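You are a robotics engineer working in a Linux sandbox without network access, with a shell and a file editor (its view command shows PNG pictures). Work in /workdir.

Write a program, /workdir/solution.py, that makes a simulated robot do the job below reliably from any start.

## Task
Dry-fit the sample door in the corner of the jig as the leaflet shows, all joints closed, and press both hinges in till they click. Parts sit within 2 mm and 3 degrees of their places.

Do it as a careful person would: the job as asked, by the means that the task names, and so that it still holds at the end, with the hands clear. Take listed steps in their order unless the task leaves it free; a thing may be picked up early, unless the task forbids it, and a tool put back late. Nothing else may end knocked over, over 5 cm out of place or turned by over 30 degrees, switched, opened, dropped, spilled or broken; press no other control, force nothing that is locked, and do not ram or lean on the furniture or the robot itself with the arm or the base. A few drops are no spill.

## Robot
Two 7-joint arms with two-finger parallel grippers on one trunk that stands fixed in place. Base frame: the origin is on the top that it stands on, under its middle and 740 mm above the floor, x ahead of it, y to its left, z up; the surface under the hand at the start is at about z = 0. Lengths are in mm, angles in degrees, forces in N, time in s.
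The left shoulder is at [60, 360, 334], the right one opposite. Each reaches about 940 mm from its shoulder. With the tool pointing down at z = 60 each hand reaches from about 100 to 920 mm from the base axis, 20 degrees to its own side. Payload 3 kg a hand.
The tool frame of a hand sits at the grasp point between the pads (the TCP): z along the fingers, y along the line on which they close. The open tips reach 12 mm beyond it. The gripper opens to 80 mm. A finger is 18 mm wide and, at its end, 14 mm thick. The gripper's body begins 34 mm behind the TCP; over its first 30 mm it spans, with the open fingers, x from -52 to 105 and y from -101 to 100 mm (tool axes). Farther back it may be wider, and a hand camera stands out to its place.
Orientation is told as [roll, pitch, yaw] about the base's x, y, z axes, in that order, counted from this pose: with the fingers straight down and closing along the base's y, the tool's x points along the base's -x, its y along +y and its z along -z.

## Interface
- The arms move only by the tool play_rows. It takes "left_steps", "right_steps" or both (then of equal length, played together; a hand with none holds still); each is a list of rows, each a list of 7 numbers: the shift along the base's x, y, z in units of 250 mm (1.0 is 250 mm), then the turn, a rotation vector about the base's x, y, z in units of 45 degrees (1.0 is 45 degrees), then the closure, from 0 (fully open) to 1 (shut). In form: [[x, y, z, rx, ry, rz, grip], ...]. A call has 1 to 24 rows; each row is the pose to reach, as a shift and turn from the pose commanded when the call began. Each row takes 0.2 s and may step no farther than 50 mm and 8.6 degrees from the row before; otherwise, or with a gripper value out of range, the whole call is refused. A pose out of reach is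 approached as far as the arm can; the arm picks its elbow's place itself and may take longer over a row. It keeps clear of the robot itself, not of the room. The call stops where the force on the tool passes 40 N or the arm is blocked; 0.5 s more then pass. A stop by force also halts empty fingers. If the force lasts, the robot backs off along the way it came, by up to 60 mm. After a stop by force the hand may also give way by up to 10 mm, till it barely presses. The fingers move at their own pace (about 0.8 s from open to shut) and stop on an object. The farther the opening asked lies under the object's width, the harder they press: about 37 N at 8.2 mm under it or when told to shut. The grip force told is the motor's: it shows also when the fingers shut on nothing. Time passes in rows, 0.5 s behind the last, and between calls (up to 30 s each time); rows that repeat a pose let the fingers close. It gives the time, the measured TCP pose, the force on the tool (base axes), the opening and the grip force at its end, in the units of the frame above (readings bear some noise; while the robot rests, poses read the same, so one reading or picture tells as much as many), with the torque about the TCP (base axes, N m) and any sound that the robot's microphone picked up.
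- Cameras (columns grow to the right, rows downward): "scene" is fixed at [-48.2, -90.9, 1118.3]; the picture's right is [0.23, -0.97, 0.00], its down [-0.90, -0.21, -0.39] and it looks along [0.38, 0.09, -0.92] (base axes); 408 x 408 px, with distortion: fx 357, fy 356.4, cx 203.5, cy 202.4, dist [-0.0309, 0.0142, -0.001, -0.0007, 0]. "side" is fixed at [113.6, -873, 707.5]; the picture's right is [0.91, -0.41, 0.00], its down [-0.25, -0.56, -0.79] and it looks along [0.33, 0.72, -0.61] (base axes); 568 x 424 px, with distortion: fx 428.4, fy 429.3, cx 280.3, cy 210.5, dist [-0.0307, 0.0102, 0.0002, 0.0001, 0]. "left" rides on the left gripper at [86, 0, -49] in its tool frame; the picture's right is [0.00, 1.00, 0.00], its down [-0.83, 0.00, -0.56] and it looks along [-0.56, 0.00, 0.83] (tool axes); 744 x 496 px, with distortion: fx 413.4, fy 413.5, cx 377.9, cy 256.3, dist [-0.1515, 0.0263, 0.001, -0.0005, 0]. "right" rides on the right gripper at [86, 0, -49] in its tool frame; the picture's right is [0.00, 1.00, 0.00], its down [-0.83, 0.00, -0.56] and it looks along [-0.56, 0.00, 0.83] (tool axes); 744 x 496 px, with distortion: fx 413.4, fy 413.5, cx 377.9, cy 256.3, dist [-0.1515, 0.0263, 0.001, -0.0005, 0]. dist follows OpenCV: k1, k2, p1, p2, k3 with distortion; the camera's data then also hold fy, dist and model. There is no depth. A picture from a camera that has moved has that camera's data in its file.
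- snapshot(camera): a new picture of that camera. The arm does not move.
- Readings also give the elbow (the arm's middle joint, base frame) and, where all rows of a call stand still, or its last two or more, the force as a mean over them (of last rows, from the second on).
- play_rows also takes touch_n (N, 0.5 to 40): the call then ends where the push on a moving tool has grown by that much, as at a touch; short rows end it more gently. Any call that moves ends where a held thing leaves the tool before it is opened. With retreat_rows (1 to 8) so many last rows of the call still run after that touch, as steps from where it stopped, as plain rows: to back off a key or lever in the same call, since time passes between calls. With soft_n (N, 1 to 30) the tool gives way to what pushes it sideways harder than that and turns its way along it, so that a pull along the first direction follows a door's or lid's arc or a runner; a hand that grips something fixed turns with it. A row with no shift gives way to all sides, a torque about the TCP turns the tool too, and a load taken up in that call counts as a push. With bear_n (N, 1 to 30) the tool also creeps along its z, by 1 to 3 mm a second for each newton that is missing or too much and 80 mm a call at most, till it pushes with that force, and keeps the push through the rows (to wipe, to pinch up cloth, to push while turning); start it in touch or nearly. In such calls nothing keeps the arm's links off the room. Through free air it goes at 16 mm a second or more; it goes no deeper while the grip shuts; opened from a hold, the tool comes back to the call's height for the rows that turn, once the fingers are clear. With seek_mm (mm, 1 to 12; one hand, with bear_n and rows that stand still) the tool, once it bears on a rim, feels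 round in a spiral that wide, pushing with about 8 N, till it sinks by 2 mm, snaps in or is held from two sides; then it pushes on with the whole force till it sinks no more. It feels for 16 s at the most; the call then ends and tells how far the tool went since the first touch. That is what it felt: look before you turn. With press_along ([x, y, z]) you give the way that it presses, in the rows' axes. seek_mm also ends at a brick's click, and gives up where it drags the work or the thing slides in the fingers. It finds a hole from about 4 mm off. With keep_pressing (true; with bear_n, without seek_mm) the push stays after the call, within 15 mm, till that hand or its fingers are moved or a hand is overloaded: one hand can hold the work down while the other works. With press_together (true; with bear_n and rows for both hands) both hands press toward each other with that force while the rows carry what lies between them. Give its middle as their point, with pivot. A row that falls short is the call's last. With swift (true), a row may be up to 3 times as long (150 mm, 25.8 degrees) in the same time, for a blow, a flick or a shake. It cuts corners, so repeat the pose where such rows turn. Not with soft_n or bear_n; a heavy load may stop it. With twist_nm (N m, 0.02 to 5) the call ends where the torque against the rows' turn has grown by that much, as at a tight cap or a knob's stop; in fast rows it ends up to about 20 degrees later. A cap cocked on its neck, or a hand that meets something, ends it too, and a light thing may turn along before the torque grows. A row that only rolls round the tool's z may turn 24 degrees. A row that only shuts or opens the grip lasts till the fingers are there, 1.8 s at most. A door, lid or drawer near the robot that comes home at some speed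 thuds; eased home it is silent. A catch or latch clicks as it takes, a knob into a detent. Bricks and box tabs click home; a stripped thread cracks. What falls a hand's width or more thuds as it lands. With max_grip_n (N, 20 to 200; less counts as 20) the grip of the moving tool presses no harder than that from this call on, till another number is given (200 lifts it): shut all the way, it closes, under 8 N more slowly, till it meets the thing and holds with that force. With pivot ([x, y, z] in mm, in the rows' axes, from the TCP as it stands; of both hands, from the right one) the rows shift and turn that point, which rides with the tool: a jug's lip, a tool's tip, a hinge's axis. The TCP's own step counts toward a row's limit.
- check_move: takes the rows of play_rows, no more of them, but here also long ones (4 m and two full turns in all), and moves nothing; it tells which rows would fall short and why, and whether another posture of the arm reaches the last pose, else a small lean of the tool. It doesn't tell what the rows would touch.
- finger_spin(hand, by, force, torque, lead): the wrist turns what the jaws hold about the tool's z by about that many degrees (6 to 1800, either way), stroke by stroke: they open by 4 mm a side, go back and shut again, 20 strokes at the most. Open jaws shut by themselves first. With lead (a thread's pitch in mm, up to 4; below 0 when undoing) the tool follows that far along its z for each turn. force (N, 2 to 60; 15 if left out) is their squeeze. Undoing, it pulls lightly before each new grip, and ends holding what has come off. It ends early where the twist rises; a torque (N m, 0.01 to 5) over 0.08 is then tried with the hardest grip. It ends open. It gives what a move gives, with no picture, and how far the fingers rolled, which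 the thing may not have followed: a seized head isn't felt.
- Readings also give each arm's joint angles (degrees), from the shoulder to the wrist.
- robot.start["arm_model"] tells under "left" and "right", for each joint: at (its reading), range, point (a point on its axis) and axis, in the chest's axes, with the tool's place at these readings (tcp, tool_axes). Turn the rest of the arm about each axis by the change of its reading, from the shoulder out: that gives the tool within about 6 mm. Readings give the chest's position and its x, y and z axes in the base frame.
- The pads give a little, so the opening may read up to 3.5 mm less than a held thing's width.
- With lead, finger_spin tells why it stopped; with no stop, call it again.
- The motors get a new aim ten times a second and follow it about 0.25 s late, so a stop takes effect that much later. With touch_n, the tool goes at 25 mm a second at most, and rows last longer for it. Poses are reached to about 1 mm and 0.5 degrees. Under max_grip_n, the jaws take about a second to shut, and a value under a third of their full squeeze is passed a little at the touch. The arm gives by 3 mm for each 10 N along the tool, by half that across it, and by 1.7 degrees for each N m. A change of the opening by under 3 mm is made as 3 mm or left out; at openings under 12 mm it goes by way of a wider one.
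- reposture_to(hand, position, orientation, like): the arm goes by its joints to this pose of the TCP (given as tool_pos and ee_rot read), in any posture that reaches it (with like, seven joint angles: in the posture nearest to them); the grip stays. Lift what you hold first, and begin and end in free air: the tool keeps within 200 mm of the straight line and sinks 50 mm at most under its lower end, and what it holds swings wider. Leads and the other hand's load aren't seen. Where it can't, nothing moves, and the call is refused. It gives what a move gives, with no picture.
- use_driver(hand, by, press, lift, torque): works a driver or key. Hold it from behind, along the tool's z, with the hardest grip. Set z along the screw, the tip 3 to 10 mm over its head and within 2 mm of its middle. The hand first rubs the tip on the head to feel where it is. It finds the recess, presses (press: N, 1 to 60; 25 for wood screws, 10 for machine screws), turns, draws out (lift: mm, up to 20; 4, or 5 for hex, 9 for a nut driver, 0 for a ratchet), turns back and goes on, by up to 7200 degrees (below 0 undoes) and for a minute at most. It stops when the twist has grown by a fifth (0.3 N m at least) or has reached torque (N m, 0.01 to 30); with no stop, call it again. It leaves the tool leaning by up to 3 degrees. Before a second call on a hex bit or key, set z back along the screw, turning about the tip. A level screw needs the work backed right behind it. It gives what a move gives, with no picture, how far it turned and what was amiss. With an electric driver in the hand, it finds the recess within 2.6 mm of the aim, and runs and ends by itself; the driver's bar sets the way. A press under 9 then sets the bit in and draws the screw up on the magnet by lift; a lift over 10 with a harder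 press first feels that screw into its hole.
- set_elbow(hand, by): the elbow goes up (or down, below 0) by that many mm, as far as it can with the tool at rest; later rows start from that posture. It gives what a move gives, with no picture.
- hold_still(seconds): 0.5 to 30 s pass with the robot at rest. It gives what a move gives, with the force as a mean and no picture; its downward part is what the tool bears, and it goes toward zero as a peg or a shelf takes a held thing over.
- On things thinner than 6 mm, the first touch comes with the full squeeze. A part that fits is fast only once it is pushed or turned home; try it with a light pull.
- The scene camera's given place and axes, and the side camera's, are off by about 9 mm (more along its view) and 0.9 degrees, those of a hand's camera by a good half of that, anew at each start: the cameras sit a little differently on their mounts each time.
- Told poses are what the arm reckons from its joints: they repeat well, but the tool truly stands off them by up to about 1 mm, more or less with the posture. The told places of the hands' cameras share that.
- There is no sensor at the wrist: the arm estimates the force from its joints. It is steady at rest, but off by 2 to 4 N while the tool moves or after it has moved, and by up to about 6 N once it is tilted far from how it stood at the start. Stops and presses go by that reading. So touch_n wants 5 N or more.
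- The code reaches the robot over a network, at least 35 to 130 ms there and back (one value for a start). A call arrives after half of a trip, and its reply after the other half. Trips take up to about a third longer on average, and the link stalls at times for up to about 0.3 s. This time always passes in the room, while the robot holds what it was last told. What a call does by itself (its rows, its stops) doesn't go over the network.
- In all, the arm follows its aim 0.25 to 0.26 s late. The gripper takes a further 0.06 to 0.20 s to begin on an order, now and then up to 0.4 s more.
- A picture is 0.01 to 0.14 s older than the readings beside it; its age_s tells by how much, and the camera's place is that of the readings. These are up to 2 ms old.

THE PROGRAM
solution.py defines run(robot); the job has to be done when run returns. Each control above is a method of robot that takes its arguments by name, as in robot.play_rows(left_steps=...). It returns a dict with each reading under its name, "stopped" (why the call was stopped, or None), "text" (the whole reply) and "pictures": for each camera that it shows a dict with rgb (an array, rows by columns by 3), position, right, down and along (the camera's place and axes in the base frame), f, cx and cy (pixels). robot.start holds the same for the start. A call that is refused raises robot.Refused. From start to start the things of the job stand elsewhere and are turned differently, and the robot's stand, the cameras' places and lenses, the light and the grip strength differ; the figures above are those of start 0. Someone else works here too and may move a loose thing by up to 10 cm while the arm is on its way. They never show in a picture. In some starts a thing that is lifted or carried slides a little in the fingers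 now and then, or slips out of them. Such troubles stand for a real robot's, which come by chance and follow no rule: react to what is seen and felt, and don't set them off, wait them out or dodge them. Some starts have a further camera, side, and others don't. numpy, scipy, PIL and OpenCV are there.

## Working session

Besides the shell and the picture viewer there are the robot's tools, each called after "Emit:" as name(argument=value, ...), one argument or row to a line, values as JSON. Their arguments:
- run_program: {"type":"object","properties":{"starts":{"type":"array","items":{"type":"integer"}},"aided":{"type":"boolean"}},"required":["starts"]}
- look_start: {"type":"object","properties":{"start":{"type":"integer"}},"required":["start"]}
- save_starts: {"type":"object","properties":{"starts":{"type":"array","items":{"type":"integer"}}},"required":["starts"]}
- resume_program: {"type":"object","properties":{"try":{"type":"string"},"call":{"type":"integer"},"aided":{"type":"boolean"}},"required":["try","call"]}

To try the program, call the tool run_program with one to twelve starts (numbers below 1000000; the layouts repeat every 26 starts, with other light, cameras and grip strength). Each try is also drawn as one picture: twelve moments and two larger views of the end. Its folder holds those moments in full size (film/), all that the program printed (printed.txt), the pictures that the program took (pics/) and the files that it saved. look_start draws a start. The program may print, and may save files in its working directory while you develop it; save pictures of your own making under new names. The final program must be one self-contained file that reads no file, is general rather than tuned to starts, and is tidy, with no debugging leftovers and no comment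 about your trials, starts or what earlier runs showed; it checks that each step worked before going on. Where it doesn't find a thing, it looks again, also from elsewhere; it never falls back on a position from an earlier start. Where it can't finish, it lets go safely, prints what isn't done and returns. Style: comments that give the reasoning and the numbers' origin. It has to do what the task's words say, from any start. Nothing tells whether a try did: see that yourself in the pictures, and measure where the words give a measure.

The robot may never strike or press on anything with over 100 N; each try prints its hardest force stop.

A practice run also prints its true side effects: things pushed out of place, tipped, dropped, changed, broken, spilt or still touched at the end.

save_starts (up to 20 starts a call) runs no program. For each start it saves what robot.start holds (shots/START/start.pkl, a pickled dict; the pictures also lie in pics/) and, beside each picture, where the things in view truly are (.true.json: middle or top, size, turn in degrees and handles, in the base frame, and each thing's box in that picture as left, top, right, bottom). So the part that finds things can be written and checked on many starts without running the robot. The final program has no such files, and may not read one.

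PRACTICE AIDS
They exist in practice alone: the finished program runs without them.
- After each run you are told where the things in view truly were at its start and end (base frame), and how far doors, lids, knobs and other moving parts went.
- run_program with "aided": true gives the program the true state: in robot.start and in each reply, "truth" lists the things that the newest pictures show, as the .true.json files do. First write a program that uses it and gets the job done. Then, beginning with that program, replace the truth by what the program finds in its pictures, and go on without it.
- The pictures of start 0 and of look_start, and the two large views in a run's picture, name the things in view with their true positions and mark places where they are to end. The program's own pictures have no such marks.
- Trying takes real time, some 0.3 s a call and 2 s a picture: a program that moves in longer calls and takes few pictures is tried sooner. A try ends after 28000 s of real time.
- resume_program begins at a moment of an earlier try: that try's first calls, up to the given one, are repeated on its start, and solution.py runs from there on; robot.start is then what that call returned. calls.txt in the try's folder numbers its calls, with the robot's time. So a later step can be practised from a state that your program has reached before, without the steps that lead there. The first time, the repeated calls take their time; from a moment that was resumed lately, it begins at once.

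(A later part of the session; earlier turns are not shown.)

```bash
cd /workdir && cat dev/p2_vision.py dev/p3_things.py
```

```text
# ---------------------------------------------------------------------------------------------
# Seeing: known shapes are matched to the edges in the pictures
# ---------------------------------------------------------------------------------------------

CAMERA_AT = vec(86, 0, -49)                 # the hand camera's nominal place in tool axes
CAMERA_AXES = turn(1, -34.2) @ turn(2, 90)  # and its right, down and line of sight
BLUE, RED, ANY = 0, 1, 2                    # what an edge shows in: paint, bare wood, metal


def corners(low, high):
    return np.array(list(itertools.product(*zip(low, high))), float)


class View:
    """One picture. `mount` is the camera's true seat relative to its told one (mm, degrees, in
    camera axes); all pictures of a camera share that array, so calibrating corrects them all."""

    def __init__(self, picture, arm=None):
        u, _, vt = np.linalg.svd(np.c_[picture["right"], picture["down"], picture["along"]])
        self.told, self.mount, self.arm = Pose(picture["position"], u @ vt), np.zeros(6), arm
        if arm:
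            self.told, self.mount = arm.frame.inverse() * self.told, arm.mount
        self.focal = vec(picture["f"], picture.get("fy", picture["f"]))
        self.centre = vec(picture["cx"], picture["cy"])
        self.dist = np.array(picture.get("dist", np.zeros(5)), float)
        self.rgb = cv2.GaussianBlur(np.asarray(picture["rgb"], np.float32), (0, 0), 0.7)
        self.clear = np.zeros(self.rgb.shape[:2], np.uint8)
        self.clear[6:-6, 6:-6] = 1
        for side in (-1, 1) if arm else ():
            # The fingers stand in a hand camera's picture; they flare out towards their roots.
            inner = arm.gap / 2 - 3
            box = np.vstack([corners((-12, inner, -8), (12, inner + 21, TIP + 3)),
                             corners((-12, inner, -28), (12, inner + 31, -20))]) * (1, side, 1)
            hull = cv2.convexHull(self.project(arm.pose(box)).round().astype(np.int32))
            cv2.fillConvexPoly(self.clear, hull, 0)

    @property
    def camera(self):
        seat = Rotation.from_rotvec(self.mount[3:], degrees=True).as_matrix()
        return self.told * Pose(self.mount[:3], seat)

    def project(self, points):
        camera = self.camera
        local = (points - camera.p) @ camera.R
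        x, y = np.moveaxis(local[..., :2] / np.maximum(local[..., 2:], 1), -1, 0)
        r2 = np.minimum(x * x + y * y, 3.0)  # the lens model holds only inside the picture
        k1, k2, p1, p2, k3 = self.dist
        gain = 1 + r2 * (k1 + r2 * (k2 + r2 * k3))
        return np.stack([x * gain + 2 * p1 * x * y + p2 * (r2 + 2 * x * x),
                         y * gain + 2 * p2 * x * y + p1 * (r2 + 2 * y * y)], -1) * self.focal + self.centre

    def sees(self, pixels):
        col = np.clip(pixels[..., 0], 0, self.clear.shape[1] - 1).astype(int)
        row = np.clip(pixels[..., 1], 0, self.clear.shape[0] - 1).astype(int)
        return self.clear[row, col] > 0

    def colours(self, pixels):
        flat = pixels.reshape(-1, 2)[:, ::-1].T
        values = [map_coordinates(self.rgb[..., c], flat, order=1, mode="nearest") for c in range(3)]
        return np.stack(values, -1).reshape(pixels.shape[:-1] + (3,))

    def warmth(self, points):
        """Log of red over blue at some points: near 0 on the grey paint, 0.5 and more on wood."""
        colours = self.colours(self.project(points)) + 4
        return np.log(colours[..., 0] / colours[..., 2])

    def find_edges(self, points, along, outward, kind, reach):
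        """For model points, the nearest marked edge within `reach` pixels across the model's own.
        Paint and wood must be brighter inside; bare metal mirrors anything, so any step counts.
        Returns the edges' pixels, their normals and whether one was found."""
        pixels = self.project(points)
        tangent = self.project(points + along * 0.5) - pixels
        tangent /= np.linalg.norm(tangent, axis=1, keepdims=True) + 1e-9
        normal = tangent[:, ::-1] * (1, -1)
        normal *= np.sign(((self.project(points + outward * 0.5) - pixels) * normal).sum(1) + 1e-9)[:, None]
        offsets = np.arange(-reach - 1.5, reach + 1.51, 0.5)
        line = pixels[:, None] + normal[:, None] * offsets[:, None]
        profile = sum(self.colours(line + tangent[:, None] * s) for s in (-1.5, 0, 1.5)) / 3
        step = profile[:, :-4] - profile[:, 4:]
        step = np.linalg.norm(step, axis=-1) / 1.7 if kind == ANY else step[..., 2 if kind == BLUE else 0]
        offsets = offsets[2:-2]
        peak = (step[:, 1:-1] >= step[:, :-2]) & (step[:, 1:-1] >= step[:, 2:])
        # On metal the nearest fair step is the likeliest; on paint the top face's is the strongest.
        worth = np.maximum(step[:, 1:-1], 0) ** (0.5 if kind == ANY else 1)
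        worth = worth * peak * np.exp(-0.5 * (offsets[1:-1] / reach) ** 2)
        row, best = np.arange(len(points)), worth.argmax(1) + 1
        before, at, after = step[row, best - 1], step[row, best], step[row, best + 1]
        fine = np.clip(0.5 * (before - after) / (before - 2 * at + after - 1e-6), -1, 1)
        found = (worth.max(1) > 0) & (at > 3 + 0.035 * profile[row, best + 2].mean(-1))
        return pixels + normal * (offsets[best] + 0.5 * fine)[:, None], normal, found


class Prism:
    """A convex outline (anticlockwise in x, y) drawn from one height to another."""

    def __init__(self, outline, bottom, top):
        self.outline, self.bottom, self.top = np.array(outline, float), bottom, top
        run = np.roll(self.outline, -1, 0) - self.outline
        self.sides = np.c_[run[:, 1], -run[:, 0], 0 * run[:, 0]] / np.linalg.norm(run, axis=1)[:, None]
        self.normals = np.vstack([self.sides, UP, -UP])
        self.offsets = np.r_[(self.sides[:, :2] * self.outline).sum(1), top, -bottom]

    @staticmethod
    def box(x0, x1, y0, y1, bottom, top):
        return Prism([(x0, y0), (x1, y0), (x1, y1), (x0, y1)], bottom, top)

    @staticmethod
    def round(x, y, radius, bottom, top, sides=24):
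        angle = np.arange(sides) * 2 * math.pi / sides
        return Prism(np.c_[x + radius * np.cos(angle), y + radius * np.sin(angle)], bottom, top)

    def distance(self, points):
        return (points @ self.normals.T - self.offsets).max(-1)

    def beside(self, points):
        """The distance from its outline, seen along z."""
        return (points @ self.sides.T - self.offsets[:-2]).max(-1)

    def hides(self, points, eye, grow):
        """Whether the lines from `points` to `eye` pass through this body, grown by `grow`."""
        start = points @ self.normals.T - self.offsets - grow
        slope = (eye - points) @ self.normals.T
        cross = -start / np.where(np.abs(slope) < 1e-9, 1e-9, slope)
        enter = np.where(slope < 0, cross, 0).max(1)
        return np.maximum(enter, 0) < np.minimum(np.where(slope >= 0, cross, 1).min(1), 1)

    def edges(self, spacing, rims="tb", uprights=False, sides=None, inward=False):
        """Sample rows: point, direction, the two faces' normals."""
        rows = []
        for i in range(len(self.outline)) if sides is None else sides:
            a, b = self.outline[i], self.outline[(i + 1) % len(self.outline)]
            side = -self.sides[i] if inward else self.sides[i]
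            lines = [(np.r_[a, z], np.r_[b, z], face) for rim, z, face in
                     (("t", self.top, UP), ("b", self.bottom, -UP)) if rim in rims]
            if uprights:
                lines.append((np.r_[a, self.bottom], np.r_[a, self.top], self.sides[i - 1]))
            for start, end, face in lines:
                length = np.linalg.norm(end - start)
                count = max(1, round(length / spacing), 4 if length > 14 else 0)
                for share in (np.arange(count) + 1) / (count + 1):
                    rows.append(np.r_[start + share * (end - start), (end - start) / length, side, face])
        return np.array(rows)


class Shape:
    """A thing's bodies and the groups of edges by which it is recognised. The groups named in
    `dark` are darker inside than outside. Those in `outlines` show only against what lies behind
    the thing, those in `creases` only between two faces. On a side that faces the camera, the
    marked edge may be any of `drops` lower. Edges that lie over `firm` mm from the middle may be
    off in proportion, since a slightly wrong height changes the scale."""

    def __init__(self, kind, bodies, edges, outlines=(), creases=(), dark=(), drops=(0,), firm=np.inf):
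        self.kind, self.bodies, self.drops = kind, bodies, drops
        table = np.vstack(edges)
        self.points, self.along, self.face, self.other_face = (table[:, i:i + 3] for i in (0, 3, 6, 9))
        self.group = np.concatenate([np.full(len(e), i) for i, e in enumerate(edges)])
        self.to_dark = self.face * np.where(np.isin(self.group, dark), -1, 1)[:, None]
        self.outline, self.crease = np.isin(self.group, outlines), np.isin(self.group, creases)
        self.group[self.crease] = 0         # too few of them show to be judged by themselves
        self.give = np.maximum(1, (self.points * self.face).sum(1) / firm)

    def shown(self, eye):
        """Which samples can be seen from `eye` (in the thing's own frame)."""
        sight = (eye - self.points) / np.linalg.norm(eye - self.points, axis=1, keepdims=True)
        less, more = np.sort([(sight * self.face).sum(1), (sight * self.other_face).sum(1)], 0)
        shown = (more > 0) & ~(self.outline & (less > 0)) & ~(self.crease & (less < 0.12))
        for body in self.bodies:
            shown[shown] = ~body.hides(self.points[shown], eye, -0.15)
        return shown

    def samples(self, pose, view, covers=()):
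        """Numbers of the samples that a view shows; `covers` are (pose, body) of things in the way.
        An edge that touches one of them counts as hidden too, as a closed joint shows no step."""
        eye = view.camera.p
        shown = self.shown(pose.inverse()(eye)) & view.sees(view.project(pose(self.points)))
        for place, body in covers:
            back = place.inverse()
            shown[shown] = ~body.hides(back(pose(self.points[shown])), back(eye), 1.5)
        return np.flatnonzero(shown)

    def match(self, pose, view, k, reach):
        """Pair the samples `k` with edges in a view. Returns for those that found one: their
        numbers, points, weights, and the edges' pixels and normals."""
        facing = ((pose.inverse()(view.camera.p) - self.points[k]) * self.face[k]).sum(1) > 0
        facing &= len(self.drops) > 1
        lines = np.vstack([self.points[k] - np.outer(facing, UP) * drop for drop in self.drops])
        every = np.tile(k, len(self.drops))
        pixels, normals, found = view.find_edges(pose(lines), self.along[every] @ pose.R.T,
                                                 self.to_dark[every] @ pose.R.T, self.kind, reach)
        gaps = np.where(found, np.abs(((view.project(pose(lines)) - pixels) * normals).sum(1)), np.inf)
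        best = gaps.reshape(-1, len(k)).argmin(0) * len(k) + np.arange(len(k))
        # Such a side may match by the wrong line, so the others get the greater say.
        weights, best = np.where(facing, 0.4, 1.0)[found[best]], best[found[best]]
        return every[best], lines[best], weights, pixels[best], normals[best]


ON_TABLE = (20, 20, 0, 0, 0, 10)            # how far a fit may shift (mm) and turn (degrees)


class Fit:
    """The pose at which a shape's edges best meet those in some views.

    `share` is the part of the shown edge samples that lie on an edge, `shares` the same for each
    group that shows, `worst` the least of these. `slack` is how many mm the thing could be off along
    its worst-seen direction for a pixel's error, so it is large if, say, neither end of a board was
    seen. With `mount`, the camera's seat is fitted too."""

    def __init__(self, shape, pose, views, free=ON_TABLE, covers=(), reaches=(9, 5, 3, 2, 2),
                 axes=np.eye(3), mount=None):
        free = np.r_[free, (15, 15, 25, 2, 2, 2) if mount is not None else ()]
        loose = np.flatnonzero(free)

        def placed(values):
            change = np.zeros(len(free))
            change[loose] = values
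            if mount is not None:
                mount[:] = change[6:]
            spin = Rotation.from_rotvec(axes @ change[3:6], degrees=True).as_matrix()
            return Pose(pose.p + axes @ change[:3], spin @ pose.R)

        def misses(values):
            at = placed(values)
            gaps = [((view.project(at(points)) - pixels) * normals).sum(1) * weights / shape.give[k]
                    for view, (k, points, weights, pixels, normals) in matches]
            return np.concatenate(gaps + [values / free[loose]])

        values = np.r_[np.zeros(6), mount if mount is not None else ()][loose]
        for reach in reaches:
            at = placed(values)
            samples = [(view, shape.samples(at, view, covers)) for view in views]
            matches = [(view, shape.match(at, view, k, reach)) for view, k in samples if len(k)]
            result = least_squares(misses, values, loss="cauchy", f_scale=reach / 4, max_nfev=15)
            values = result.x
        self.pose = placed(values)
        # A sample lies on an edge if it is within a pixel of it, or at close range within 0.4 mm.
        near = [match[2] * max(1, 0.4 * view.focal[0] / np.linalg.norm(view.camera.p - pose.p))
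                for view, match in matches]
        good = np.abs(result.fun[:-len(loose)]) < np.concatenate(near + [[]])
        self.shown, self.hits = np.zeros((2, len(shape.points)))
        for _, k in samples:
            self.shown[k] += 1
        if matches:
            np.add.at(self.hits, np.concatenate([match[0] for _, match in matches]), good)
        self.share = self.hits.sum() / max(self.shown.sum(), 20)
        shown, hits = np.bincount(shape.group, self.shown), np.bincount(shape.group, self.hits)
        self.shares = hits[shown > 5] / shown[shown > 5]
        self.worst = min(self.shares, default=0.0)
        self.worth = self.share + self.worst / 4
        shifts = result.jac[:-len(loose)][good][:, loose < 3]
        self.slack = math.sqrt(4 / max(min(np.linalg.eigvalsh(shifts.T @ shifts), default=0), 1e-3))


def around(pose, step, furthest):
    """A pose, and those on a level grid round it, nearest first."""
    steps = np.arange(-(furthest // step), furthest // step + 1) * step
    shifts = sorted(itertools.product(steps, steps, [0]), key=np.linalg.norm)
    return [pose.shifted(shift) for shift in shifts if np.linalg.norm(shift) <= furthest]


def best_fit(shape, guesses, *args, **options):
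    """Edges lie close together, so a fit may settle on the wrong ones; this is the best of those
    from several first guesses. A nearly perfect one ends the search."""
    best = None
    for guess in guesses:
        fit = Fit(shape, guess, *args, **options)
        best = fit if best is None or fit.worth > best.worth else best
        if best.worth > 1.05:
            break
    return best


class Plan:
    """Edges seen from above: pictures are laid onto level planes and their gradients averaged, so
    that an edge adds up on the plane of its own height. Shapes are then slid over these planes."""

    def __init__(self, views, low, high, cell):
        self.views, self.cell = views, cell
        self.grid = np.stack(np.meshgrid(*(np.arange(a, b, cell) for a, b in zip(low, high)),
                                         indexing="ij"), -1)
        self.layers, self.channels = {}, {}

    def layer(self, kind, height):
        if (kind, height) not in self.layers:
            points = np.dstack([self.grid, np.full(self.grid.shape[:2], height)])
            parts = []
            for view in self.views:
                pixels = view.project(points).astype(np.float32)
                sight = view.camera.p - points
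                weight = view.sees(pixels) * (sight[..., 2] / (sight ** 2).sum(-1) * 400) ** 4
                logs = np.log(cv2.remap(view.rgb, pixels, None, cv2.INTER_LINEAR) + 12)
                # Grey paint stands out from wood by being bluer as well as brighter.
                level = logs @ np.float32([(-0.55, 0, 1), (0.6, 0, 0), (0.3, 0.3, 0.3)][kind])
                level = cv2.GaussianBlur(level, (0, 0), 0.9)
                slope = np.dstack(np.gradient(level))
                slope /= np.linalg.norm(slope, axis=-1, keepdims=True) + 0.025
                parts.append((slope, weight.astype(np.float32)))
            total = sum(weight for _, weight in parts) + 1e-3
            self.layers[kind, height] = [slope * (weight / total)[..., None] for slope, weight in parts]
        return self.layers[kind, height]

    def channel(self, kind, height, sector, pad):
        """How strongly there is an edge that faces one of 24 directions."""
        key = kind, height, sector % (12 if kind == ANY else 24), pad
        if key not in self.channels:
            normal = np.float32([math.cos(sector * math.pi / 12), math.sin(sector * math.pi / 12)])
            slopes = self.layer(kind, height)
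            if kind == ANY:
                across = np.float32([-normal[1], normal[0]])
                value = sum(np.abs(s @ normal) - 0.8 * np.abs(s @ across) for s in slopes)
            else:
                value = -sum(slopes) @ normal
            self.channels[key] = np.pad(value, pad)
        return self.channels[key]

    def search(self, shape, rest, yaws, count):
        """The `count` best places, as (score, pose), for a shape that lies as `rest` does. Every
        group of edges has to show: else a rail would match anywhere along a stile."""
        k, normals = np.arange(len(shape.points)), shape.to_dark @ rest.R.T
        if shape.kind == ANY:
            k = k[shape.shown(rest.inverse()(vec(3, 2, 900))) & (np.abs(shape.along @ rest.R[2]) < 0.8)]
            normals = np.cross(shape.along[k] @ rest.R.T, UP)
        points = rest(shape.points[k])
        facing = np.degrees(np.arctan2(normals[:, 1], normals[:, 0]))
        heights = np.round(points[:, 2] / 6.2) * 6.2
        pad = int(np.linalg.norm(points[:, :2], axis=1).max() / self.cell) + 2
        groups = [np.flatnonzero(shape.group[k] == g) for g in np.unique(shape.group[k])]
        groups = [members[::math.ceil(len(members) / 24)] for members in groups]
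        rows, cols = self.grid.shape[:2]
        best, best_yaw = np.full((rows, cols), -1, np.float32), np.zeros((rows, cols))
        for yaw in yaws:
            steps = np.round((points @ turn(2, yaw).T)[:, :2] / self.cell).astype(int) + pad
            sums = np.zeros((len(groups), rows, cols), np.float32)
            for total, members in zip(sums, groups):
                for i in members:
                    channel = self.channel(shape.kind, heights[i], round((facing[i] + yaw) / 15), pad)
                    total += channel[steps[i, 0]:steps[i, 0] + rows, steps[i, 1]:steps[i, 1] + cols]
                total /= len(members)
            score = 0.65 * sums.mean(0) + 0.35 * sums.min(0)
            better = score > best
            best[better], best_yaw[better] = score[better], yaw
        found = []
        for _ in range(count):
            at = np.unravel_index(best.argmax(), best.shape)
            found.append((float(best[at]), Pose.flat(*self.grid[at], 0, best_yaw[at]) * rest))
            best[np.linalg.norm(self.grid - self.grid[at], axis=-1) < 25] = -1
        return found


# ---------------------------------------------------------------------------------------------
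# The things. All sizes were measured in calibrated hand-camera pictures.
# ---------------------------------------------------------------------------------------------

# The jig's frame has its origin on the table under the inner corner; x runs along the side
# fence (toward the robot), y along the back fence (to the right).
JIG_TOP, BATTEN_TOP, FENCE_TOP = 12.0, 18.6, 22.0
JIG_BODIES = [Prism.box(66, 192, 87, 103, JIG_TOP, BATTEN_TOP),
              Prism.box(66, 192, 202, 218, JIG_TOP, BATTEN_TOP),
              Prism.box(-22, 0, -22, 335, 0, FENCE_TOP), Prism.box(0, 284, -22, 0, 0, FENCE_TOP),
              Prism.box(0, 284, 0, 335, 0, JIG_TOP)]
# Only edges that stand against what lies behind them are used; the board is darker than the table.
JIG = Shape(RED, JIG_BODIES, [
    JIG_BODIES[0].edges(8, "t"), JIG_BODIES[1].edges(8, "t"),
    JIG_BODIES[2].edges(10, "t", sides=(1,)), JIG_BODIES[3].edges(10, "t", sides=(2,)),
    JIG_BODIES[4].edges(12, "t", sides=(1, 2))], outlines=range(5), dark=(4,))

# The leaflet is an A3 card that leans back behind the jig: x along its foot, y up its face.
LEAFLET_BODY = Prism.box(-210, 210, 0, 297, -1, 0)
LEAFLET = Shape(BLUE, [], [LEAFLET_BODY.edges(10, "t", sides=(side,)) for side in (0, 1, 3)])
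LEAFLET_SLOPE = 63.0


class Kind:
    """A kind of part: its shape, its bounding box, some points at its core that no joint reaches
    (their mean is its centre of mass), and the ways it may rest on a level face."""

    def __init__(self, name, shape, low, high, core, rests, laid_out_on=0.0):
        self.name, self.shape, self.core, self.rests, self.laid_out_on = name, shape, core, rests, laid_out_on
        self.low, self.high = vec(*low), vec(*high)
        self.length, self.width, self.thick = self.high - self.low
        self.middle, self.corners = (self.low + self.high) / 2, corners(low, high)
        self.outline = np.vstack([self.middle + (self.corners - self.middle) * (share, 1, 1) for share in (1, 0.5)])
        self.body = Prism.box(low[0], high[0], low[1], high[1], low[2], high[2])
        self.skin = np.vstack([body.edges(self.length / 25, "tb", True)[:, :3] for body in shape.bodies])
        self.centre = np.mean(core, 0)

    def lowest(self, pose):
        """The height of its lowest point."""
        return pose(self.skin)[:, 2].min()


def board(name, length, width, drops, laid_out_on=0.0):
    """A board's frame lies in the middle of its top face, x along it, its groove toward -y. Seen
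    from the side, its paint ends at one of the depths `drops`; the last is its thickness."""
    thick = drops[-1]
    body = Prism.box(-length / 2, length / 2, -width / 2, width / 2, -thick, 0)
    shape = Shape(BLUE, [body], [body.edges(4, "t", sides=(side,)) for side in range(4)], drops=drops, firm=60)
    core = [(x * (length / 2 - 16), y * (width / 2 - 13), -thick / 2) for x in np.linspace(-1, 1, 21) for y in (-1, 0, 1)]
    return Kind(name, shape, (-length / 2, -width / 2, -thick), (length / 2, width / 2, 0), core,
                [Pose.flat(0, 0, thick, 0)], laid_out_on)


FRAME_DROPS = 0, 6.3, 9, 19                 # the top, the groove or tenon, the fence, the bottom
BORED_STILE, PLAIN_STILE = (board(name, 305, 57, FRAME_DROPS) for name in ("bored stile", "plain stile"))
RAIL = board("rail", 143, 57, FRAME_DROPS)  # without its tenons, which add 9 mm at each end
SLAT = board("slat", 209, 39.5, (0, 6), laid_out_on=12)
DOOR_TOP, PANEL_TOP = JIG_TOP + RAIL.thick, BATTEN_TOP + SLAT.thick

# A hinge's frame: origin under the flange on the cup's axis, z up its arm, dowels toward -y.
CUP_DEPTH, ARM_WIDTH, ARM_MIDDLE, ARM_TOP = 11.5, 17.4, 11.7, 71.7
HINGE_BODIES = [
    Prism([(-7.8, 4.6), (7.8, 4.6), (8.7, 5.5), (8.7, 18), (7.8, 18.9), (-7.8, 18.9), (-8.7, 18),
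           (-8.7, 5.5)], 14.7, ARM_TOP),
    Prism([(-31.8, -14.2), (31.8, -14.2), (31.8, 3.3), (16.3, 18), (-16.3, 18), (-31.8, 3.3)], 1.5, 2.7),
    Prism.round(0, 0, 17.4, -9.8, 1.7), Prism.round(-24, -6, 4, -9.3, 1.7, 12),
    Prism.round(24, -6, 4, -9.3, 1.7, 12), Prism.box(-6.9, 6.9, 3.1, 13.2, 2.7, 14.7),
    Prism.round(0, 0, 14, -CUP_DEPTH, -9.8, 8)]     # arm, flange, cup, dowels, link, the cup's taper


def marking(patch, face):
    """The rim of a flat patch that lies on the x, y plane of the frame `face`."""
    rows = patch.edges(2.5, "t")
    return np.c_[face(rows[:, :3]), rows[:, 3:6] @ face.R.T, rows[:, 9:] @ face.R.T, 0 * rows[:, :3]]


def hinge_shape(*markings):
    return Shape(ANY, HINGE_BODIES, [
        np.vstack([HINGE_BODIES[0].edges(4, "tb", sides=(0, 2, 4, 6)), HINGE_BODIES[0].edges(4, "", True)]),
        np.vstack([HINGE_BODIES[1].edges(4), HINGE_BODIES[5].edges(3, "", True)]),
        np.vstack([body.edges(3.5, "b", True) for body in HINGE_BODIES[2:5]]), np.vstack(markings),
        Prism.box(-8.3, 8.3, 5, 18.5, 14.7, ARM_TOP).edges(4, "tb", True)], outlines=range(4), creases=(4,))


# Besides its outline, a hinge shows a dark pocket in its flange. Two dark spots on its arm are not
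# flat, so they serve only from the one side from which the camera sees a hinge in the fingers.
POCKET = marking(Prism.box(-10.65, 10.65, -12.2, 13.8, 0, 0), Pose.flat(0, 0, 2.7, 0))
SPOTS = [marking(Prism.round(0, z, 3.8, 0, 0, 10), Pose((0, 4.6, 0), turn(0, 90))) for z in (32.6, 55.3)]
HINGE_SHAPE, HELD_HINGE = hinge_shape(POCKET), hinge_shape(POCKET, *SPOTS)
# It rests on the cup's rim and the arm's tip, stands on the cup, or lies on the arm's back.
HINGE = Kind("hinge", HINGE_SHAPE, (-32, -17.4, -CUP_DEPTH), (32, 19, ARM_TOP), [(0, 6, 20)],
             [Pose((0, 0, z), turn(0, tilt)) for z, tilt in ((17.5, 107.5), (CUP_DEPTH, 0), (18.9, -90))])

# The bores of one hinge, in the frame of the hinge that sits in them.
BORES = Shape(BLUE, [], [Prism.round(x, y, radius, -12, 0, sides).edges(9, "t", inward=True) for x, y, radius, sides
                         in ((0, 0, 17.75, 48), (-24, -6, 4.35, 12), (24, -6, 4.35, 12))])
SEATS = [Pose((x, 6, 0), np.eye(3)) for x in (-90, 90)]     # on the bored stile
```

```bash
cd /workdir && cat dev/p4_shop.py
```

```text
# ---------------------------------------------------------------------------------------------
# Looking around: the jig, the cameras' calibration and the whereabouts of the parts
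# ---------------------------------------------------------------------------------------------

JIG_MIDDLE = vec(135, 160, JIG_TOP)
DOOR_CORNERS = corners((-10, -10, DOOR_TOP), (270, 320, DOOR_TOP))
JIG_CORNERS = corners((-22, -22, JIG_TOP), (284, 335, JIG_TOP))
AREA = vec(-280, -420), vec(440, 740)       # the clear table round the jig, in the jig's frame
BENCH_EDGE = -272.0                         # behind the table; its top is at 160, with tools on it
SURVEY = [(260, -170), (30, -170), (-90, 500), (170, 500)]
LOOK_FLOOR = DOOR_TOP + HINGE.thick + 6      # a hinge that has gone astray may stand on the door
FLOORS = 0, JIG_TOP, BATTEN_TOP, PANEL_TOP, DOOR_TOP        # what a dropped part may lie on
LEANS = vec(*itertools.product(*[np.sinh(np.linspace(-2.4, 2.4, 21)) * 4.6] * 2, [0]))     # finer near level
NEEDED = {BORED_STILE: 1, PLAIN_STILE: 1, RAIL: 2, SLAT: 4, HINGE: 2}


class Thing:
    """A part, and its poses in the jig's frame when first seen and when last seen or set down."""

    def __init__(self, kind, pose):
        self.kind, self.home, self.pose = kind, pose, pose
        self.groove_known = kind not in (RAIL, PLAIN_STILE)     # bores lie away from the groove

    def distance(self, points):
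        return self.kind.body.distance(self.pose.inverse()(points))


def patch(middle, half_x, half_y):
    return middle + corners((-half_x, -half_y, 0), (half_x, half_y, 0))


def on_jig(point):
    return JIG_BODIES[4].distance(vec(*point[:2], 5)) < 0


class Shop:
    """The two arms, what they have seen, and the looking that keeps this up to date."""

    def __init__(self, robot):
        self.robot, self.room = robot, Room()
        self.arms = [Arm(robot, name, self.room) for name in ("left", "right")]
        self.arms[0].other, self.arms[1].other = self.arms[::-1]
        self.busy = None                    # the arm at work; the other one is parked
        self.loose, self.fitted = [], []
        self.target = None                  # the part that is being fitted
        self.setbacks = 0                   # on the present part; each makes choices vary more
        self.whim = np.random.default_rng(0)

    def park(self, arm, floor=LOOK_FLOOR):
        """High up at the arm's own side, above anything that stands on the table."""
        self.mark_hinges()
        arm.travel([arm.frame.inverse() * Pose((330, 600 * arm.side, 400), tool_axes(40 * arm.side))], floor)
        arm.parked = arm.joints

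    def use(self, arm):
        if self.busy not in (None, arm):
            self.park(self.busy)
        self.busy = arm

    def choose(self, options, arms=None, further=None):
        """Of options (penalty, groups of poses, anything), the one that an arm does most easily,
        as (arm, option). The poses of a group are reached from one another by rows. `further` adds
        a cost of up to 20 that is slow to work out, so it is asked only of the best few."""
        self.mark_hinges()
        ranked, bound = [], np.inf
        penalties = [option[0] + self.whim.uniform(0, 2 * self.setbacks) for option in options]
        for penalty, option in sorted(zip(penalties, options), key=lambda pair: pair[0]):
            for arm in arms or self.arms:
                cost = penalty + (1.5 if self.busy not in (None, arm) else 0.0)
                for poses in option[1]:
                    # A stretched arm gives way more, and reaches across the other one's place.
                    cost += max(0, np.linalg.norm((arm.frame(poses[0].p) - arm.shoulder)[:2]) - 520) / 70
                    cost += arm.cost(poses) if cost < bound else np.inf
                if cost < bound:
                    ranked.append((cost, arm, option))
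                    bound = min(bound, cost + (20 if further else 0))
        best, least = None, np.inf
        for cost, arm, option in sorted(ranked, key=lambda item: item[0])[:30]:
            cost += min(further(arm, option), 20) if further and cost < least else 0
            if cost < least:
                best, least = (arm, option), cost
        if best is None:
            raise OutOfReach("no arm reaches there")
        return best

    # -- taking pictures ----------------------------------------------------------------------

    def snap(self, arm):
        return View(self.robot.snapshot(camera=arm.name)["pictures"][arm.name], arm)

    def look(self, points, eyes, arms=None, floor=LOOK_FLOOR):
        """A picture of `points` from one of the places `eyes`; the earlier ones are preferred."""
        options = []
        for (rank, eye), yaw, pitch in itertools.product(enumerate(eyes), range(0, 360, 30), (0, 16, 32)):
            axes = tool_axes(yaw, pitch)
            x, y, z = ((points - eye) @ axes @ CAMERA_AXES).T
            # 1 is the picture's border, or the row where the fingers begin.
            off = max(np.abs(x / z).max() / 0.9, np.abs(y / z + 0.14).max() / 0.47)
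            tool = Pose(eye - axes @ CAMERA_AT, axes)
            if z.min() > 0 and off < 1.5 and tool(FINGER_TIPS)[:, 2].min() > min(floor, LOOK_FLOOR):
                options.append((0.8 * min(rank, 1) + off ** 2 + 15 * max(0, off - 1), [[tool]]))
        arm, (_, (poses,)) = self.choose(options, arms)
        self.use(arm)
        arm.travel(poses, floor)
        return self.snap(arm)

    def look_down(self, points, height, arms=None, floor=LOOK_FLOOR):
        middle = points.mean(0)
        eyes = [vec(*middle[:2], 0) + vec(x, y, 1) * height
                for x, y in ((0, 0), (0.3, 0), (-0.3, 0), (0, 0.3), (0, -0.3))]
        return self.look(points, eyes, arms, floor)

    def others(self, thing):
        return [other for other in self.loose + self.fitted if other is not thing]

    def covers(self, but=None):
        """Bodies that may hide edges: the jig's and those of the fitted parts."""
        return ([(Pose.flat(0, 0, 0, 0), body) for body in JIG_BODIES[2:4]]
                + [(thing.pose, thing.kind.body) for thing in self.fitted if thing is not but])

    def anchor(self, view, thing=None):
        """Re-seat a picture on the jig that it shows: this takes the arm's own error of up to a
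        millimetre out of what is measured in it."""
        covers = self.covers()[2:] + ([(thing.pose, thing.kind.body)] if thing else [])
        fit = Fit(JIG, Pose.flat(0, 0, 0, 0), [view], (2, 2, 0, 0, 0, 0.5), covers, (4, 3, 2, 2))
        if fit.share > 0.6:
            view.told = fit.pose.inverse() * view.told

    # -- getting ready ------------------------------------------------------------------------

    def jig_in(self, views, low, high, yaw):
        (score, pose), = Plan(views, low, high, 4.0).search(JIG, Pose.flat(0, 0, 0, 0), yaw + np.arange(-30, 31, 3), 1)
        return pose if score > 0.25 else None

    def find_jig(self):
        """The jig's rough pose in the base frame: from the fixed camera, or else by the hands."""
        views = [View(self.robot.snapshot(camera="scene")["pictures"]["scene"])]
        for y in (200, -200, 550, -550, None):
            jig = self.jig_in(views, (-50, -1000), (900, 1000), 180)
            if jig:
                return jig
            if y:
                views.append(self.look_down(patch(vec(380, y, 0), 150, 250), 480, floor=340))
        raise Trouble("the jig is nowhere to be seen")

    def mark_room(self, frame, foot, half_width):
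        """Tell the arms about the leaflet, whose struts stand 80 mm in from its sides, and to keep
        above whatever is beyond the clear area."""
        card, face = Pose((0, 0, 0), turn(0, LEAFLET_SLOPE)), (turn(0, LEAFLET_SLOPE) @ UP, (0, -3, 0))
        self.room.set_box("card", frame * foot * card, (-half_width, -3, -7), (half_width, 302, 3))
        self.room.set_box("struts", frame * foot, (80 - half_width, -3, 0), (half_width - 80, 180, 270), [face])
        self.room.set_box("bench", frame, (-900, -900, 0), (BENCH_EDGE, 1500, 165))
        self.room.set_box("tools", frame, (-900, -900, 0), (BENCH_EDGE - 50, 1500, 330))
        self.room.set_box("beside", frame, (-900, AREA[1][1], 0), (200, 1500, 270))

    def close_views(self, arm, jig, ways):
        """Pictures of the jig, taken in the best of some ways (penalty, yaw, asides): the hand is
        turned by `yaw` and aimed at each of the points `asides` mm off the jig's middle."""
        options = []
        for (penalty, yaw, asides), height in itertools.product(ways, (190, 240)):
            axes = tool_axes(180 + yaw)
            back = axes @ (CAMERA_AXES[:, 2] * height / CAMERA_AXES[2, 2] + CAMERA_AT)
            options.append((penalty + height / 200,
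                            [[Pose(jig(JIG_MIDDLE + (0, aside, 0)) - back, axes)] for aside in asides]))
        views = []
        for poses in self.choose(options, [arm])[1][1]:
            arm.travel(poses, 110)
            views.append(self.snap(arm))
        return views

    def calibrate(self, arm):
        """A hand camera sits up to 15 mm and a degree off its told place. Two views side by side, the
        further apart the better, tell the jig's turn from the camera's; more with the hand turned
        different ways then tell the jig's place from the camera's."""
        overview = self.look_down(JIG_CORNERS, 340, [arm])
        jig = self.jig_in([overview], (-130, -130), (400, 450), 0)
        if jig is None:
            raise Trouble(f"the {arm.name} camera does not see the jig")
        both = dict(reaches=(24, 14, 8, 4, 2, 2), mount=arm.mount)
        fit = Fit(JIG, jig, [overview], **both)
        pairs = [(abs(yaw) / 5 + (280 - left - right) / 6, yaw, (right, -left))
                 for yaw, left, right in itertools.product(range(-60, 61, 15), *[(140, 110, 70, 20)] * 2)
                 if left + right > 130]
        views = self.close_views(arm, fit.pose, pairs)
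        fit = Fit(JIG, fit.pose, views, (0, 0, 0, 0, 0, 10), **both)
        for yaw in (-65, -120, 65, 120):
            try:
                views += self.close_views(arm, fit.pose, [(less / 10, yaw * (1 - less / 100), [0]) for less in (0, 20, 40)])
            except Trouble:
                continue
            fit = Fit(JIG, fit.pose, views, (20, 20, 0, 0, 0, 0), **both)
        if len(views) < 5 or fit.share < 0.7:
            raise Trouble(f"the {arm.name} camera could not be calibrated")
        arm.shift_frame(fit.pose)

    def find_leaflet(self):
        points = corners((-50, -110, 0), (-170, 420, 240))[[0, 2, 5, 7]]
        view = self.look(points, [vec(x, 155, 380) for x in (130, 60, 200)])
        rest = Pose((0, 0, 0), turn(0, LEAFLET_SLOPE))
        (_, pose), = Plan([view], (-320, -220), (20, 530), 4.0).search(LEAFLET, rest, range(78, 103, 2), 1)
        fit = Fit(LEAFLET, pose, [view], covers=self.covers())
        if fit.share > 0.5 and fit.slack < 1.5:
            self.mark_room(view.arm.frame, fit.pose * rest.inverse(), 213)

    def get_ready(self):
        for arm in self.arms:
            arm.move(arm.aim.shifted(UP * max(1, 400 - arm.aim.p[2])), 40)
            arm.parked = arm.joints
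        for arm in self.arms:
            self.park(arm, 340)
        jig = self.find_jig()
        # Until the leaflet has been seen, a broad strip behind the back fence is kept clear.
        self.mark_room(jig, Pose.flat(-10, 160, 0, 90), 300)
        for arm in self.arms:
            arm.shift_frame(jig)
        for arm in list(self.arms):
            for attempt in range(3):
                try:
                    self.calibrate(arm)
                    break
                except Trouble:
                    arm.mount[:] = 0
            else:
                self.arms.remove(arm)       # the jig is out of this arm's reach
        if not self.arms:
            raise Trouble("neither hand camera could be calibrated")
        self.mark_room(self.arms[0].frame, Pose.flat(-40, 157, 0, 90), 270)
        self.find_leaflet()

    # -- finding parts ------------------------------------------------------------------------

    def bore_side(self, pose, views):
        """+1 or -1 if a stile has bores on that side of its middle line, 0 if it is plain."""
        spots = {side: pose([(x + dx, 18 * side, 0) for x in (-90, 90) for dx in (-5, 0, 5)]) for side in (1, -1)}
        plain = pose([(x, 0, 0) for x in range(-140, 141, 10)])
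        view = max(views, key=lambda view: view.sees(view.project(plain)).sum() - abs(view.camera.p[2]) / 1e3)
        for side, points in spots.items():
            points = points[view.sees(view.project(points))]
            if len(points) and np.median(view.warmth(points)) > np.median(view.warmth(plain)) + 0.25:
                return side
        return 0

    def settle(self, kind, pose, things, table):
        """How a part would lie if it were let down at `pose` onto the jig and `things`: in the lean of
        up to 25 degrees that puts its centre clearly lowest. It is not borne by what it overlaps
        by no more than the pose's error or, among boards, the depth of a joint."""
        centre, error = pose(kind.centre), 1.5 + kind.length / 100
        spins = Rotation.from_rotvec(LEANS @ turn(2, pose.yaw).T, degrees=True).as_matrix()
        points = centre + (pose(kind.skin) - centre) @ spins.transpose(0, 2, 1)
        under = np.full(points.shape[:2], table)
        supports = [(Pose.flat(0, 0, 0, 0), body, error) for body in JIG_BODIES]
        supports += [(thing.pose, thing.kind.body, error + 10 * (kind is not HINGE))
                     for thing in things if thing.kind is not HINGE]
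        for place, body, overlap in supports:
            if body.beside(place.inverse()(centre)) < kind.length * 0.9:
                over = body.beside(place.inverse()(points)) < -overlap
                under = np.maximum(under, over * (place.p[2] + body.top))
        lifts = (under - points[..., 2]).max(1)
        best = (lifts + np.linalg.norm(LEANS, axis=1) * kind.length / 1500).argmin()
        axes = spins[best] @ pose.R
        return Pose(centre + UP * lifts[best] - axes @ kind.centre, axes)

    def sightings(self, kind, plan, floors, known):
        """Likely poses of a kind of part that lies on one of the heights `floors`, best first,
        leaving out the places of the things `known`. One picture does not tell a near thing from a
        far one well, so a match counts only at about the height at which the thing would rest."""
        yaws = range(0, 360, 6) if kind is HINGE else range(0, 180, 3)
        found, covers = [], self.covers()
        for rest, floor in itertools.product(kind.rests, floors):
            for score, match in plan.search(kind.shape, rest.shifted(UP * floor), yaws, 8):
                pose = self.settle(kind, match, known, kind.laid_out_on * (floor > 0))
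                if score < 0.2 or abs(pose(kind.centre) - match(kind.centre))[2] > 6.5:
                    continue
                if kind is HINGE:           # it is small, so views from afar only blur the verdict
                    view = max(plan.views, key=lambda view: len(kind.shape.samples(pose, view, covers))
                               / np.linalg.norm(view.camera.p - pose.p))
                    fit = best_fit(kind.shape, around(pose, 3, 3), [view], covers=covers, reaches=(4, 3, 2))
                else:
                    fit = Fit(kind.shape, pose, plan.views, covers=covers, reaches=(6, 4, 2))
                found.append((score * fit.worth, fit.pose))
        things = []                         # a board is worth about 1, a hinge 0.4, chance edges 0.15
        for worth, pose in sorted(found, key=lambda item: -item[0]):
            side = self.bore_side(pose, plan.views) if kind in (BORED_STILE, PLAIN_STILE) else 0
            if (worth > 0.15 and bool(side) == (kind is BORED_STILE)
                    and all(other.distance(pose(kind.middle)) > 3 for other in known + things)):
                things.append(Thing(kind, pose * Pose.flat(0, 0, 0, 180 * (side < 0))))
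        return things

    def survey(self, height=380):
        """Look over the whole table, and list the loose parts afresh."""
        views = []
        for x, y in SURVEY:
            try:
                views.append(self.look_down(patch(vec(x, y, 0), 120, 220), height))
            except Trouble:
                continue
        self.loose = []
        plan = Plan(views, *AREA, 2.5)
        for kind, count in NEEDED.items():
            count -= sum(thing.kind is kind for thing in self.fitted)
            if count:
                self.loose += self.sightings(kind, plan, [kind.laid_out_on], self.loose + self.fitted)[:count]

    def mark_hinges(self):
        """Hinges are the only parts tall enough to be in the way of a hand."""
        for name in ("target", *range(NEEDED[HINGE])):
            self.room.solids.pop(name, None)
        for k, thing in enumerate(thing for thing in self.loose + self.fitted if thing.kind is HINGE):
            self.room.set_box("target" if thing is self.target else k, self.arms[0].frame * thing.pose,
                              HINGE.low, HINGE.high)

    def possible(self, thing, pose):
        """Whether a pose keeps a thing out of the table, the jig and the fitted parts."""
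        bodies = JIG_BODIES + [other for other in self.fitted if other is not thing]
        return thing.kind.lowest(pose) > -3 and all(body.distance(pose(thing.kind.core)).min() > -1 for body in bodies)

    def measure(self, thing, views, partly=False):
        """Fit a thing near its known pose; True, and the pose is kept, if it is really there.
        It is taken to rest as before unless another height or tilt fits clearly better. A picture
        that shows it only `partly` can confirm its pose, but not move it far."""
        kind, covers = thing.kind, self.covers(thing)
        level = best_fit(kind.shape, around(thing.pose, 4, 12 if kind is HINGE else 4), views, ON_TABLE, covers)
        best, pose = level, level.pose
        if level.worth < 1.1:
            roll = 5 if kind is HINGE or len(views) > 1 else 0.5
            free = Fit(kind.shape, pose, views, (10, 10, 10, roll, 5, 5), covers, axes=pose.R)
            if free.worth > level.worth + 0.1 and free.share > 0.62 and self.possible(thing, free.pose):
                best = free
                if np.abs(free.pose(kind.corners) - pose(kind.corners))[:, 2].max() > 4.8:
                    pose = free.pose
        # Metal shows its edges less well; an upright hinge's flange all but hides its cup.
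        share, worst = (0.78, 0.45) if kind is not HINGE else (0.47, 0.25 if pose.R[2, 2] < 0.9 else -1)
        pinned = level.slack < 1.6 or partly and np.linalg.norm(pose.p - thing.pose.p) < 6
        seen = best.share > share and best.worst > worst and pinned and self.possible(thing, pose)
        if not seen and not partly and kind is not HINGE and level.share > 0.3:
            # A dropped board may lean on something. That is believed only if nearly every edge agrees.
            guesses = [level.pose * Pose((x, 0, 0), turn(0, roll)) for roll in (0, 25, -25) for x in (-4, 4)]
            leaning = best_fit(kind.shape, guesses, views, (10, 10, 10, 10, 5, 5), covers, axes=level.pose.R)
            pose = leaning.pose
            seen = leaning.worth > 1.1 and leaning.slack < 2.5 and self.possible(thing, pose)
        if seen:
            thing.pose = pose
        return seen

    def look_at(self, thing):
        points = thing.pose(thing.kind.corners)
        middle = points.mean(0)
        height = 195 if thing.kind is HINGE else 260
        view = self.look_down(points + (JIG_MIDDLE - middle) * (0.3, 0.3, 0) * on_jig(middle), height)
        if on_jig(middle):
            self.anchor(view, thing)
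        return view

    def observe(self, thing):
        """Bring a thing's pose up to date, searching for it if it is not where it was."""
        if not self.measure(thing, [self.look_at(thing)]):
            self.search(thing)
        if not thing.groove_known:
            self.find_groove(thing)

    def search(self, thing):
        """Look for a thing that was moved or dropped: round its last place, then further out."""
        last, kind = thing.pose, thing.kind
        height = 400 + self.whim.uniform(-60, 40) * bool(self.setbacks)
        for x, y in [last.p[:2], JIG_MIDDLE[:2], *SURVEY]:
            try:
                view = self.look_down(patch(vec(x, y, 0), 150, 220), height)
            except Trouble:
                continue
            # On the door's white paint, a hinge shows only by thin lines.
            plan = Plan([view], np.maximum(AREA[0], (x - 300, y - 340)), np.minimum(AREA[1], (x + 300, y + 340)),
                        1.5 if kind is HINGE else 2.5)
            for found in self.sightings(kind, plan, FLOORS, self.others(thing))[:3]:
                try:
                    close = self.look_at(found)
                except Trouble:
                    continue
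                if self.measure(found, [close]) or self.measure(found, [view, close]):
                    thing.pose = found.pose
                    if not found.groove_known:      # from above it looks the same either way round
                        turned = wrap(found.pose.yaw - last.yaw)
                        thing.pose = found.pose * Pose.flat(0, 0, 0, 180 * (abs(turned) > 90))
                        thing.groove_known &= np.linalg.norm(found.pose.p - last.p) < 15
                    return
        raise Trouble(f"a {kind.name} is nowhere to be seen")

    def shows_groove(self, thing, side):
        """Look at one long side of a board at a slant. A groove is a band of bare wood between two
        painted ones, warmer than both by 0.25 or more. None if that side is not to be seen."""
        face = side * thing.kind.width / 2
        bands = vec(*[[(x, face, z) for x in range(-60, 61, 5)] for z in (-3, -10.5, -16)])
        eyes = [thing.pose((x, face + side * out, out * 1.2)) for out in (105, 160) for x in (0, 50, -50, 100, -100)]
        try:
            view = self.look(thing.pose(bands[0]), eyes, floor=DOOR_TOP + 10)
        except Trouble:
            return None
        seen = Thing(thing.kind, thing.pose)
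        if not self.measure(seen, [view], partly=True):
            return None
        points = seen.pose(bands)
        shown = view.sees(view.project(points)).all(0)
        for place, body in self.covers(thing) + [(t.pose, t.kind.body) for t in self.loose if t is not thing]:
            shown &= ~body.hides(place.inverse()(points[2]), place.inverse()(view.camera.p), 0)
        if shown.sum() < 8:
            return None
        upper, middle, lower = np.median(view.warmth(points[:, shown] + UP * vec(-2, 0, 2)[:, None, None, None]), 2).T
        return (middle - np.maximum(upper, lower)).max() > 0.15

    def find_groove(self, thing):
        """Turn a board's frame so that -y is its grooved side. Only a groove that was seen settles
        this; a plain side gives a guess, which is checked once the board lies on the jig."""
        guess = -1
        for side in sorted((-1, 1), key=lambda side: -side * thing.pose.R[0, 1]):
            grooved = self.shows_groove(thing, side)
            if grooved is not None:
                guess = side if grooved else -side
            if grooved:
                thing.groove_known = True
                break
        thing.pose = thing.pose * Pose.flat(0, 0, 0, 90 + 90 * guess)
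```

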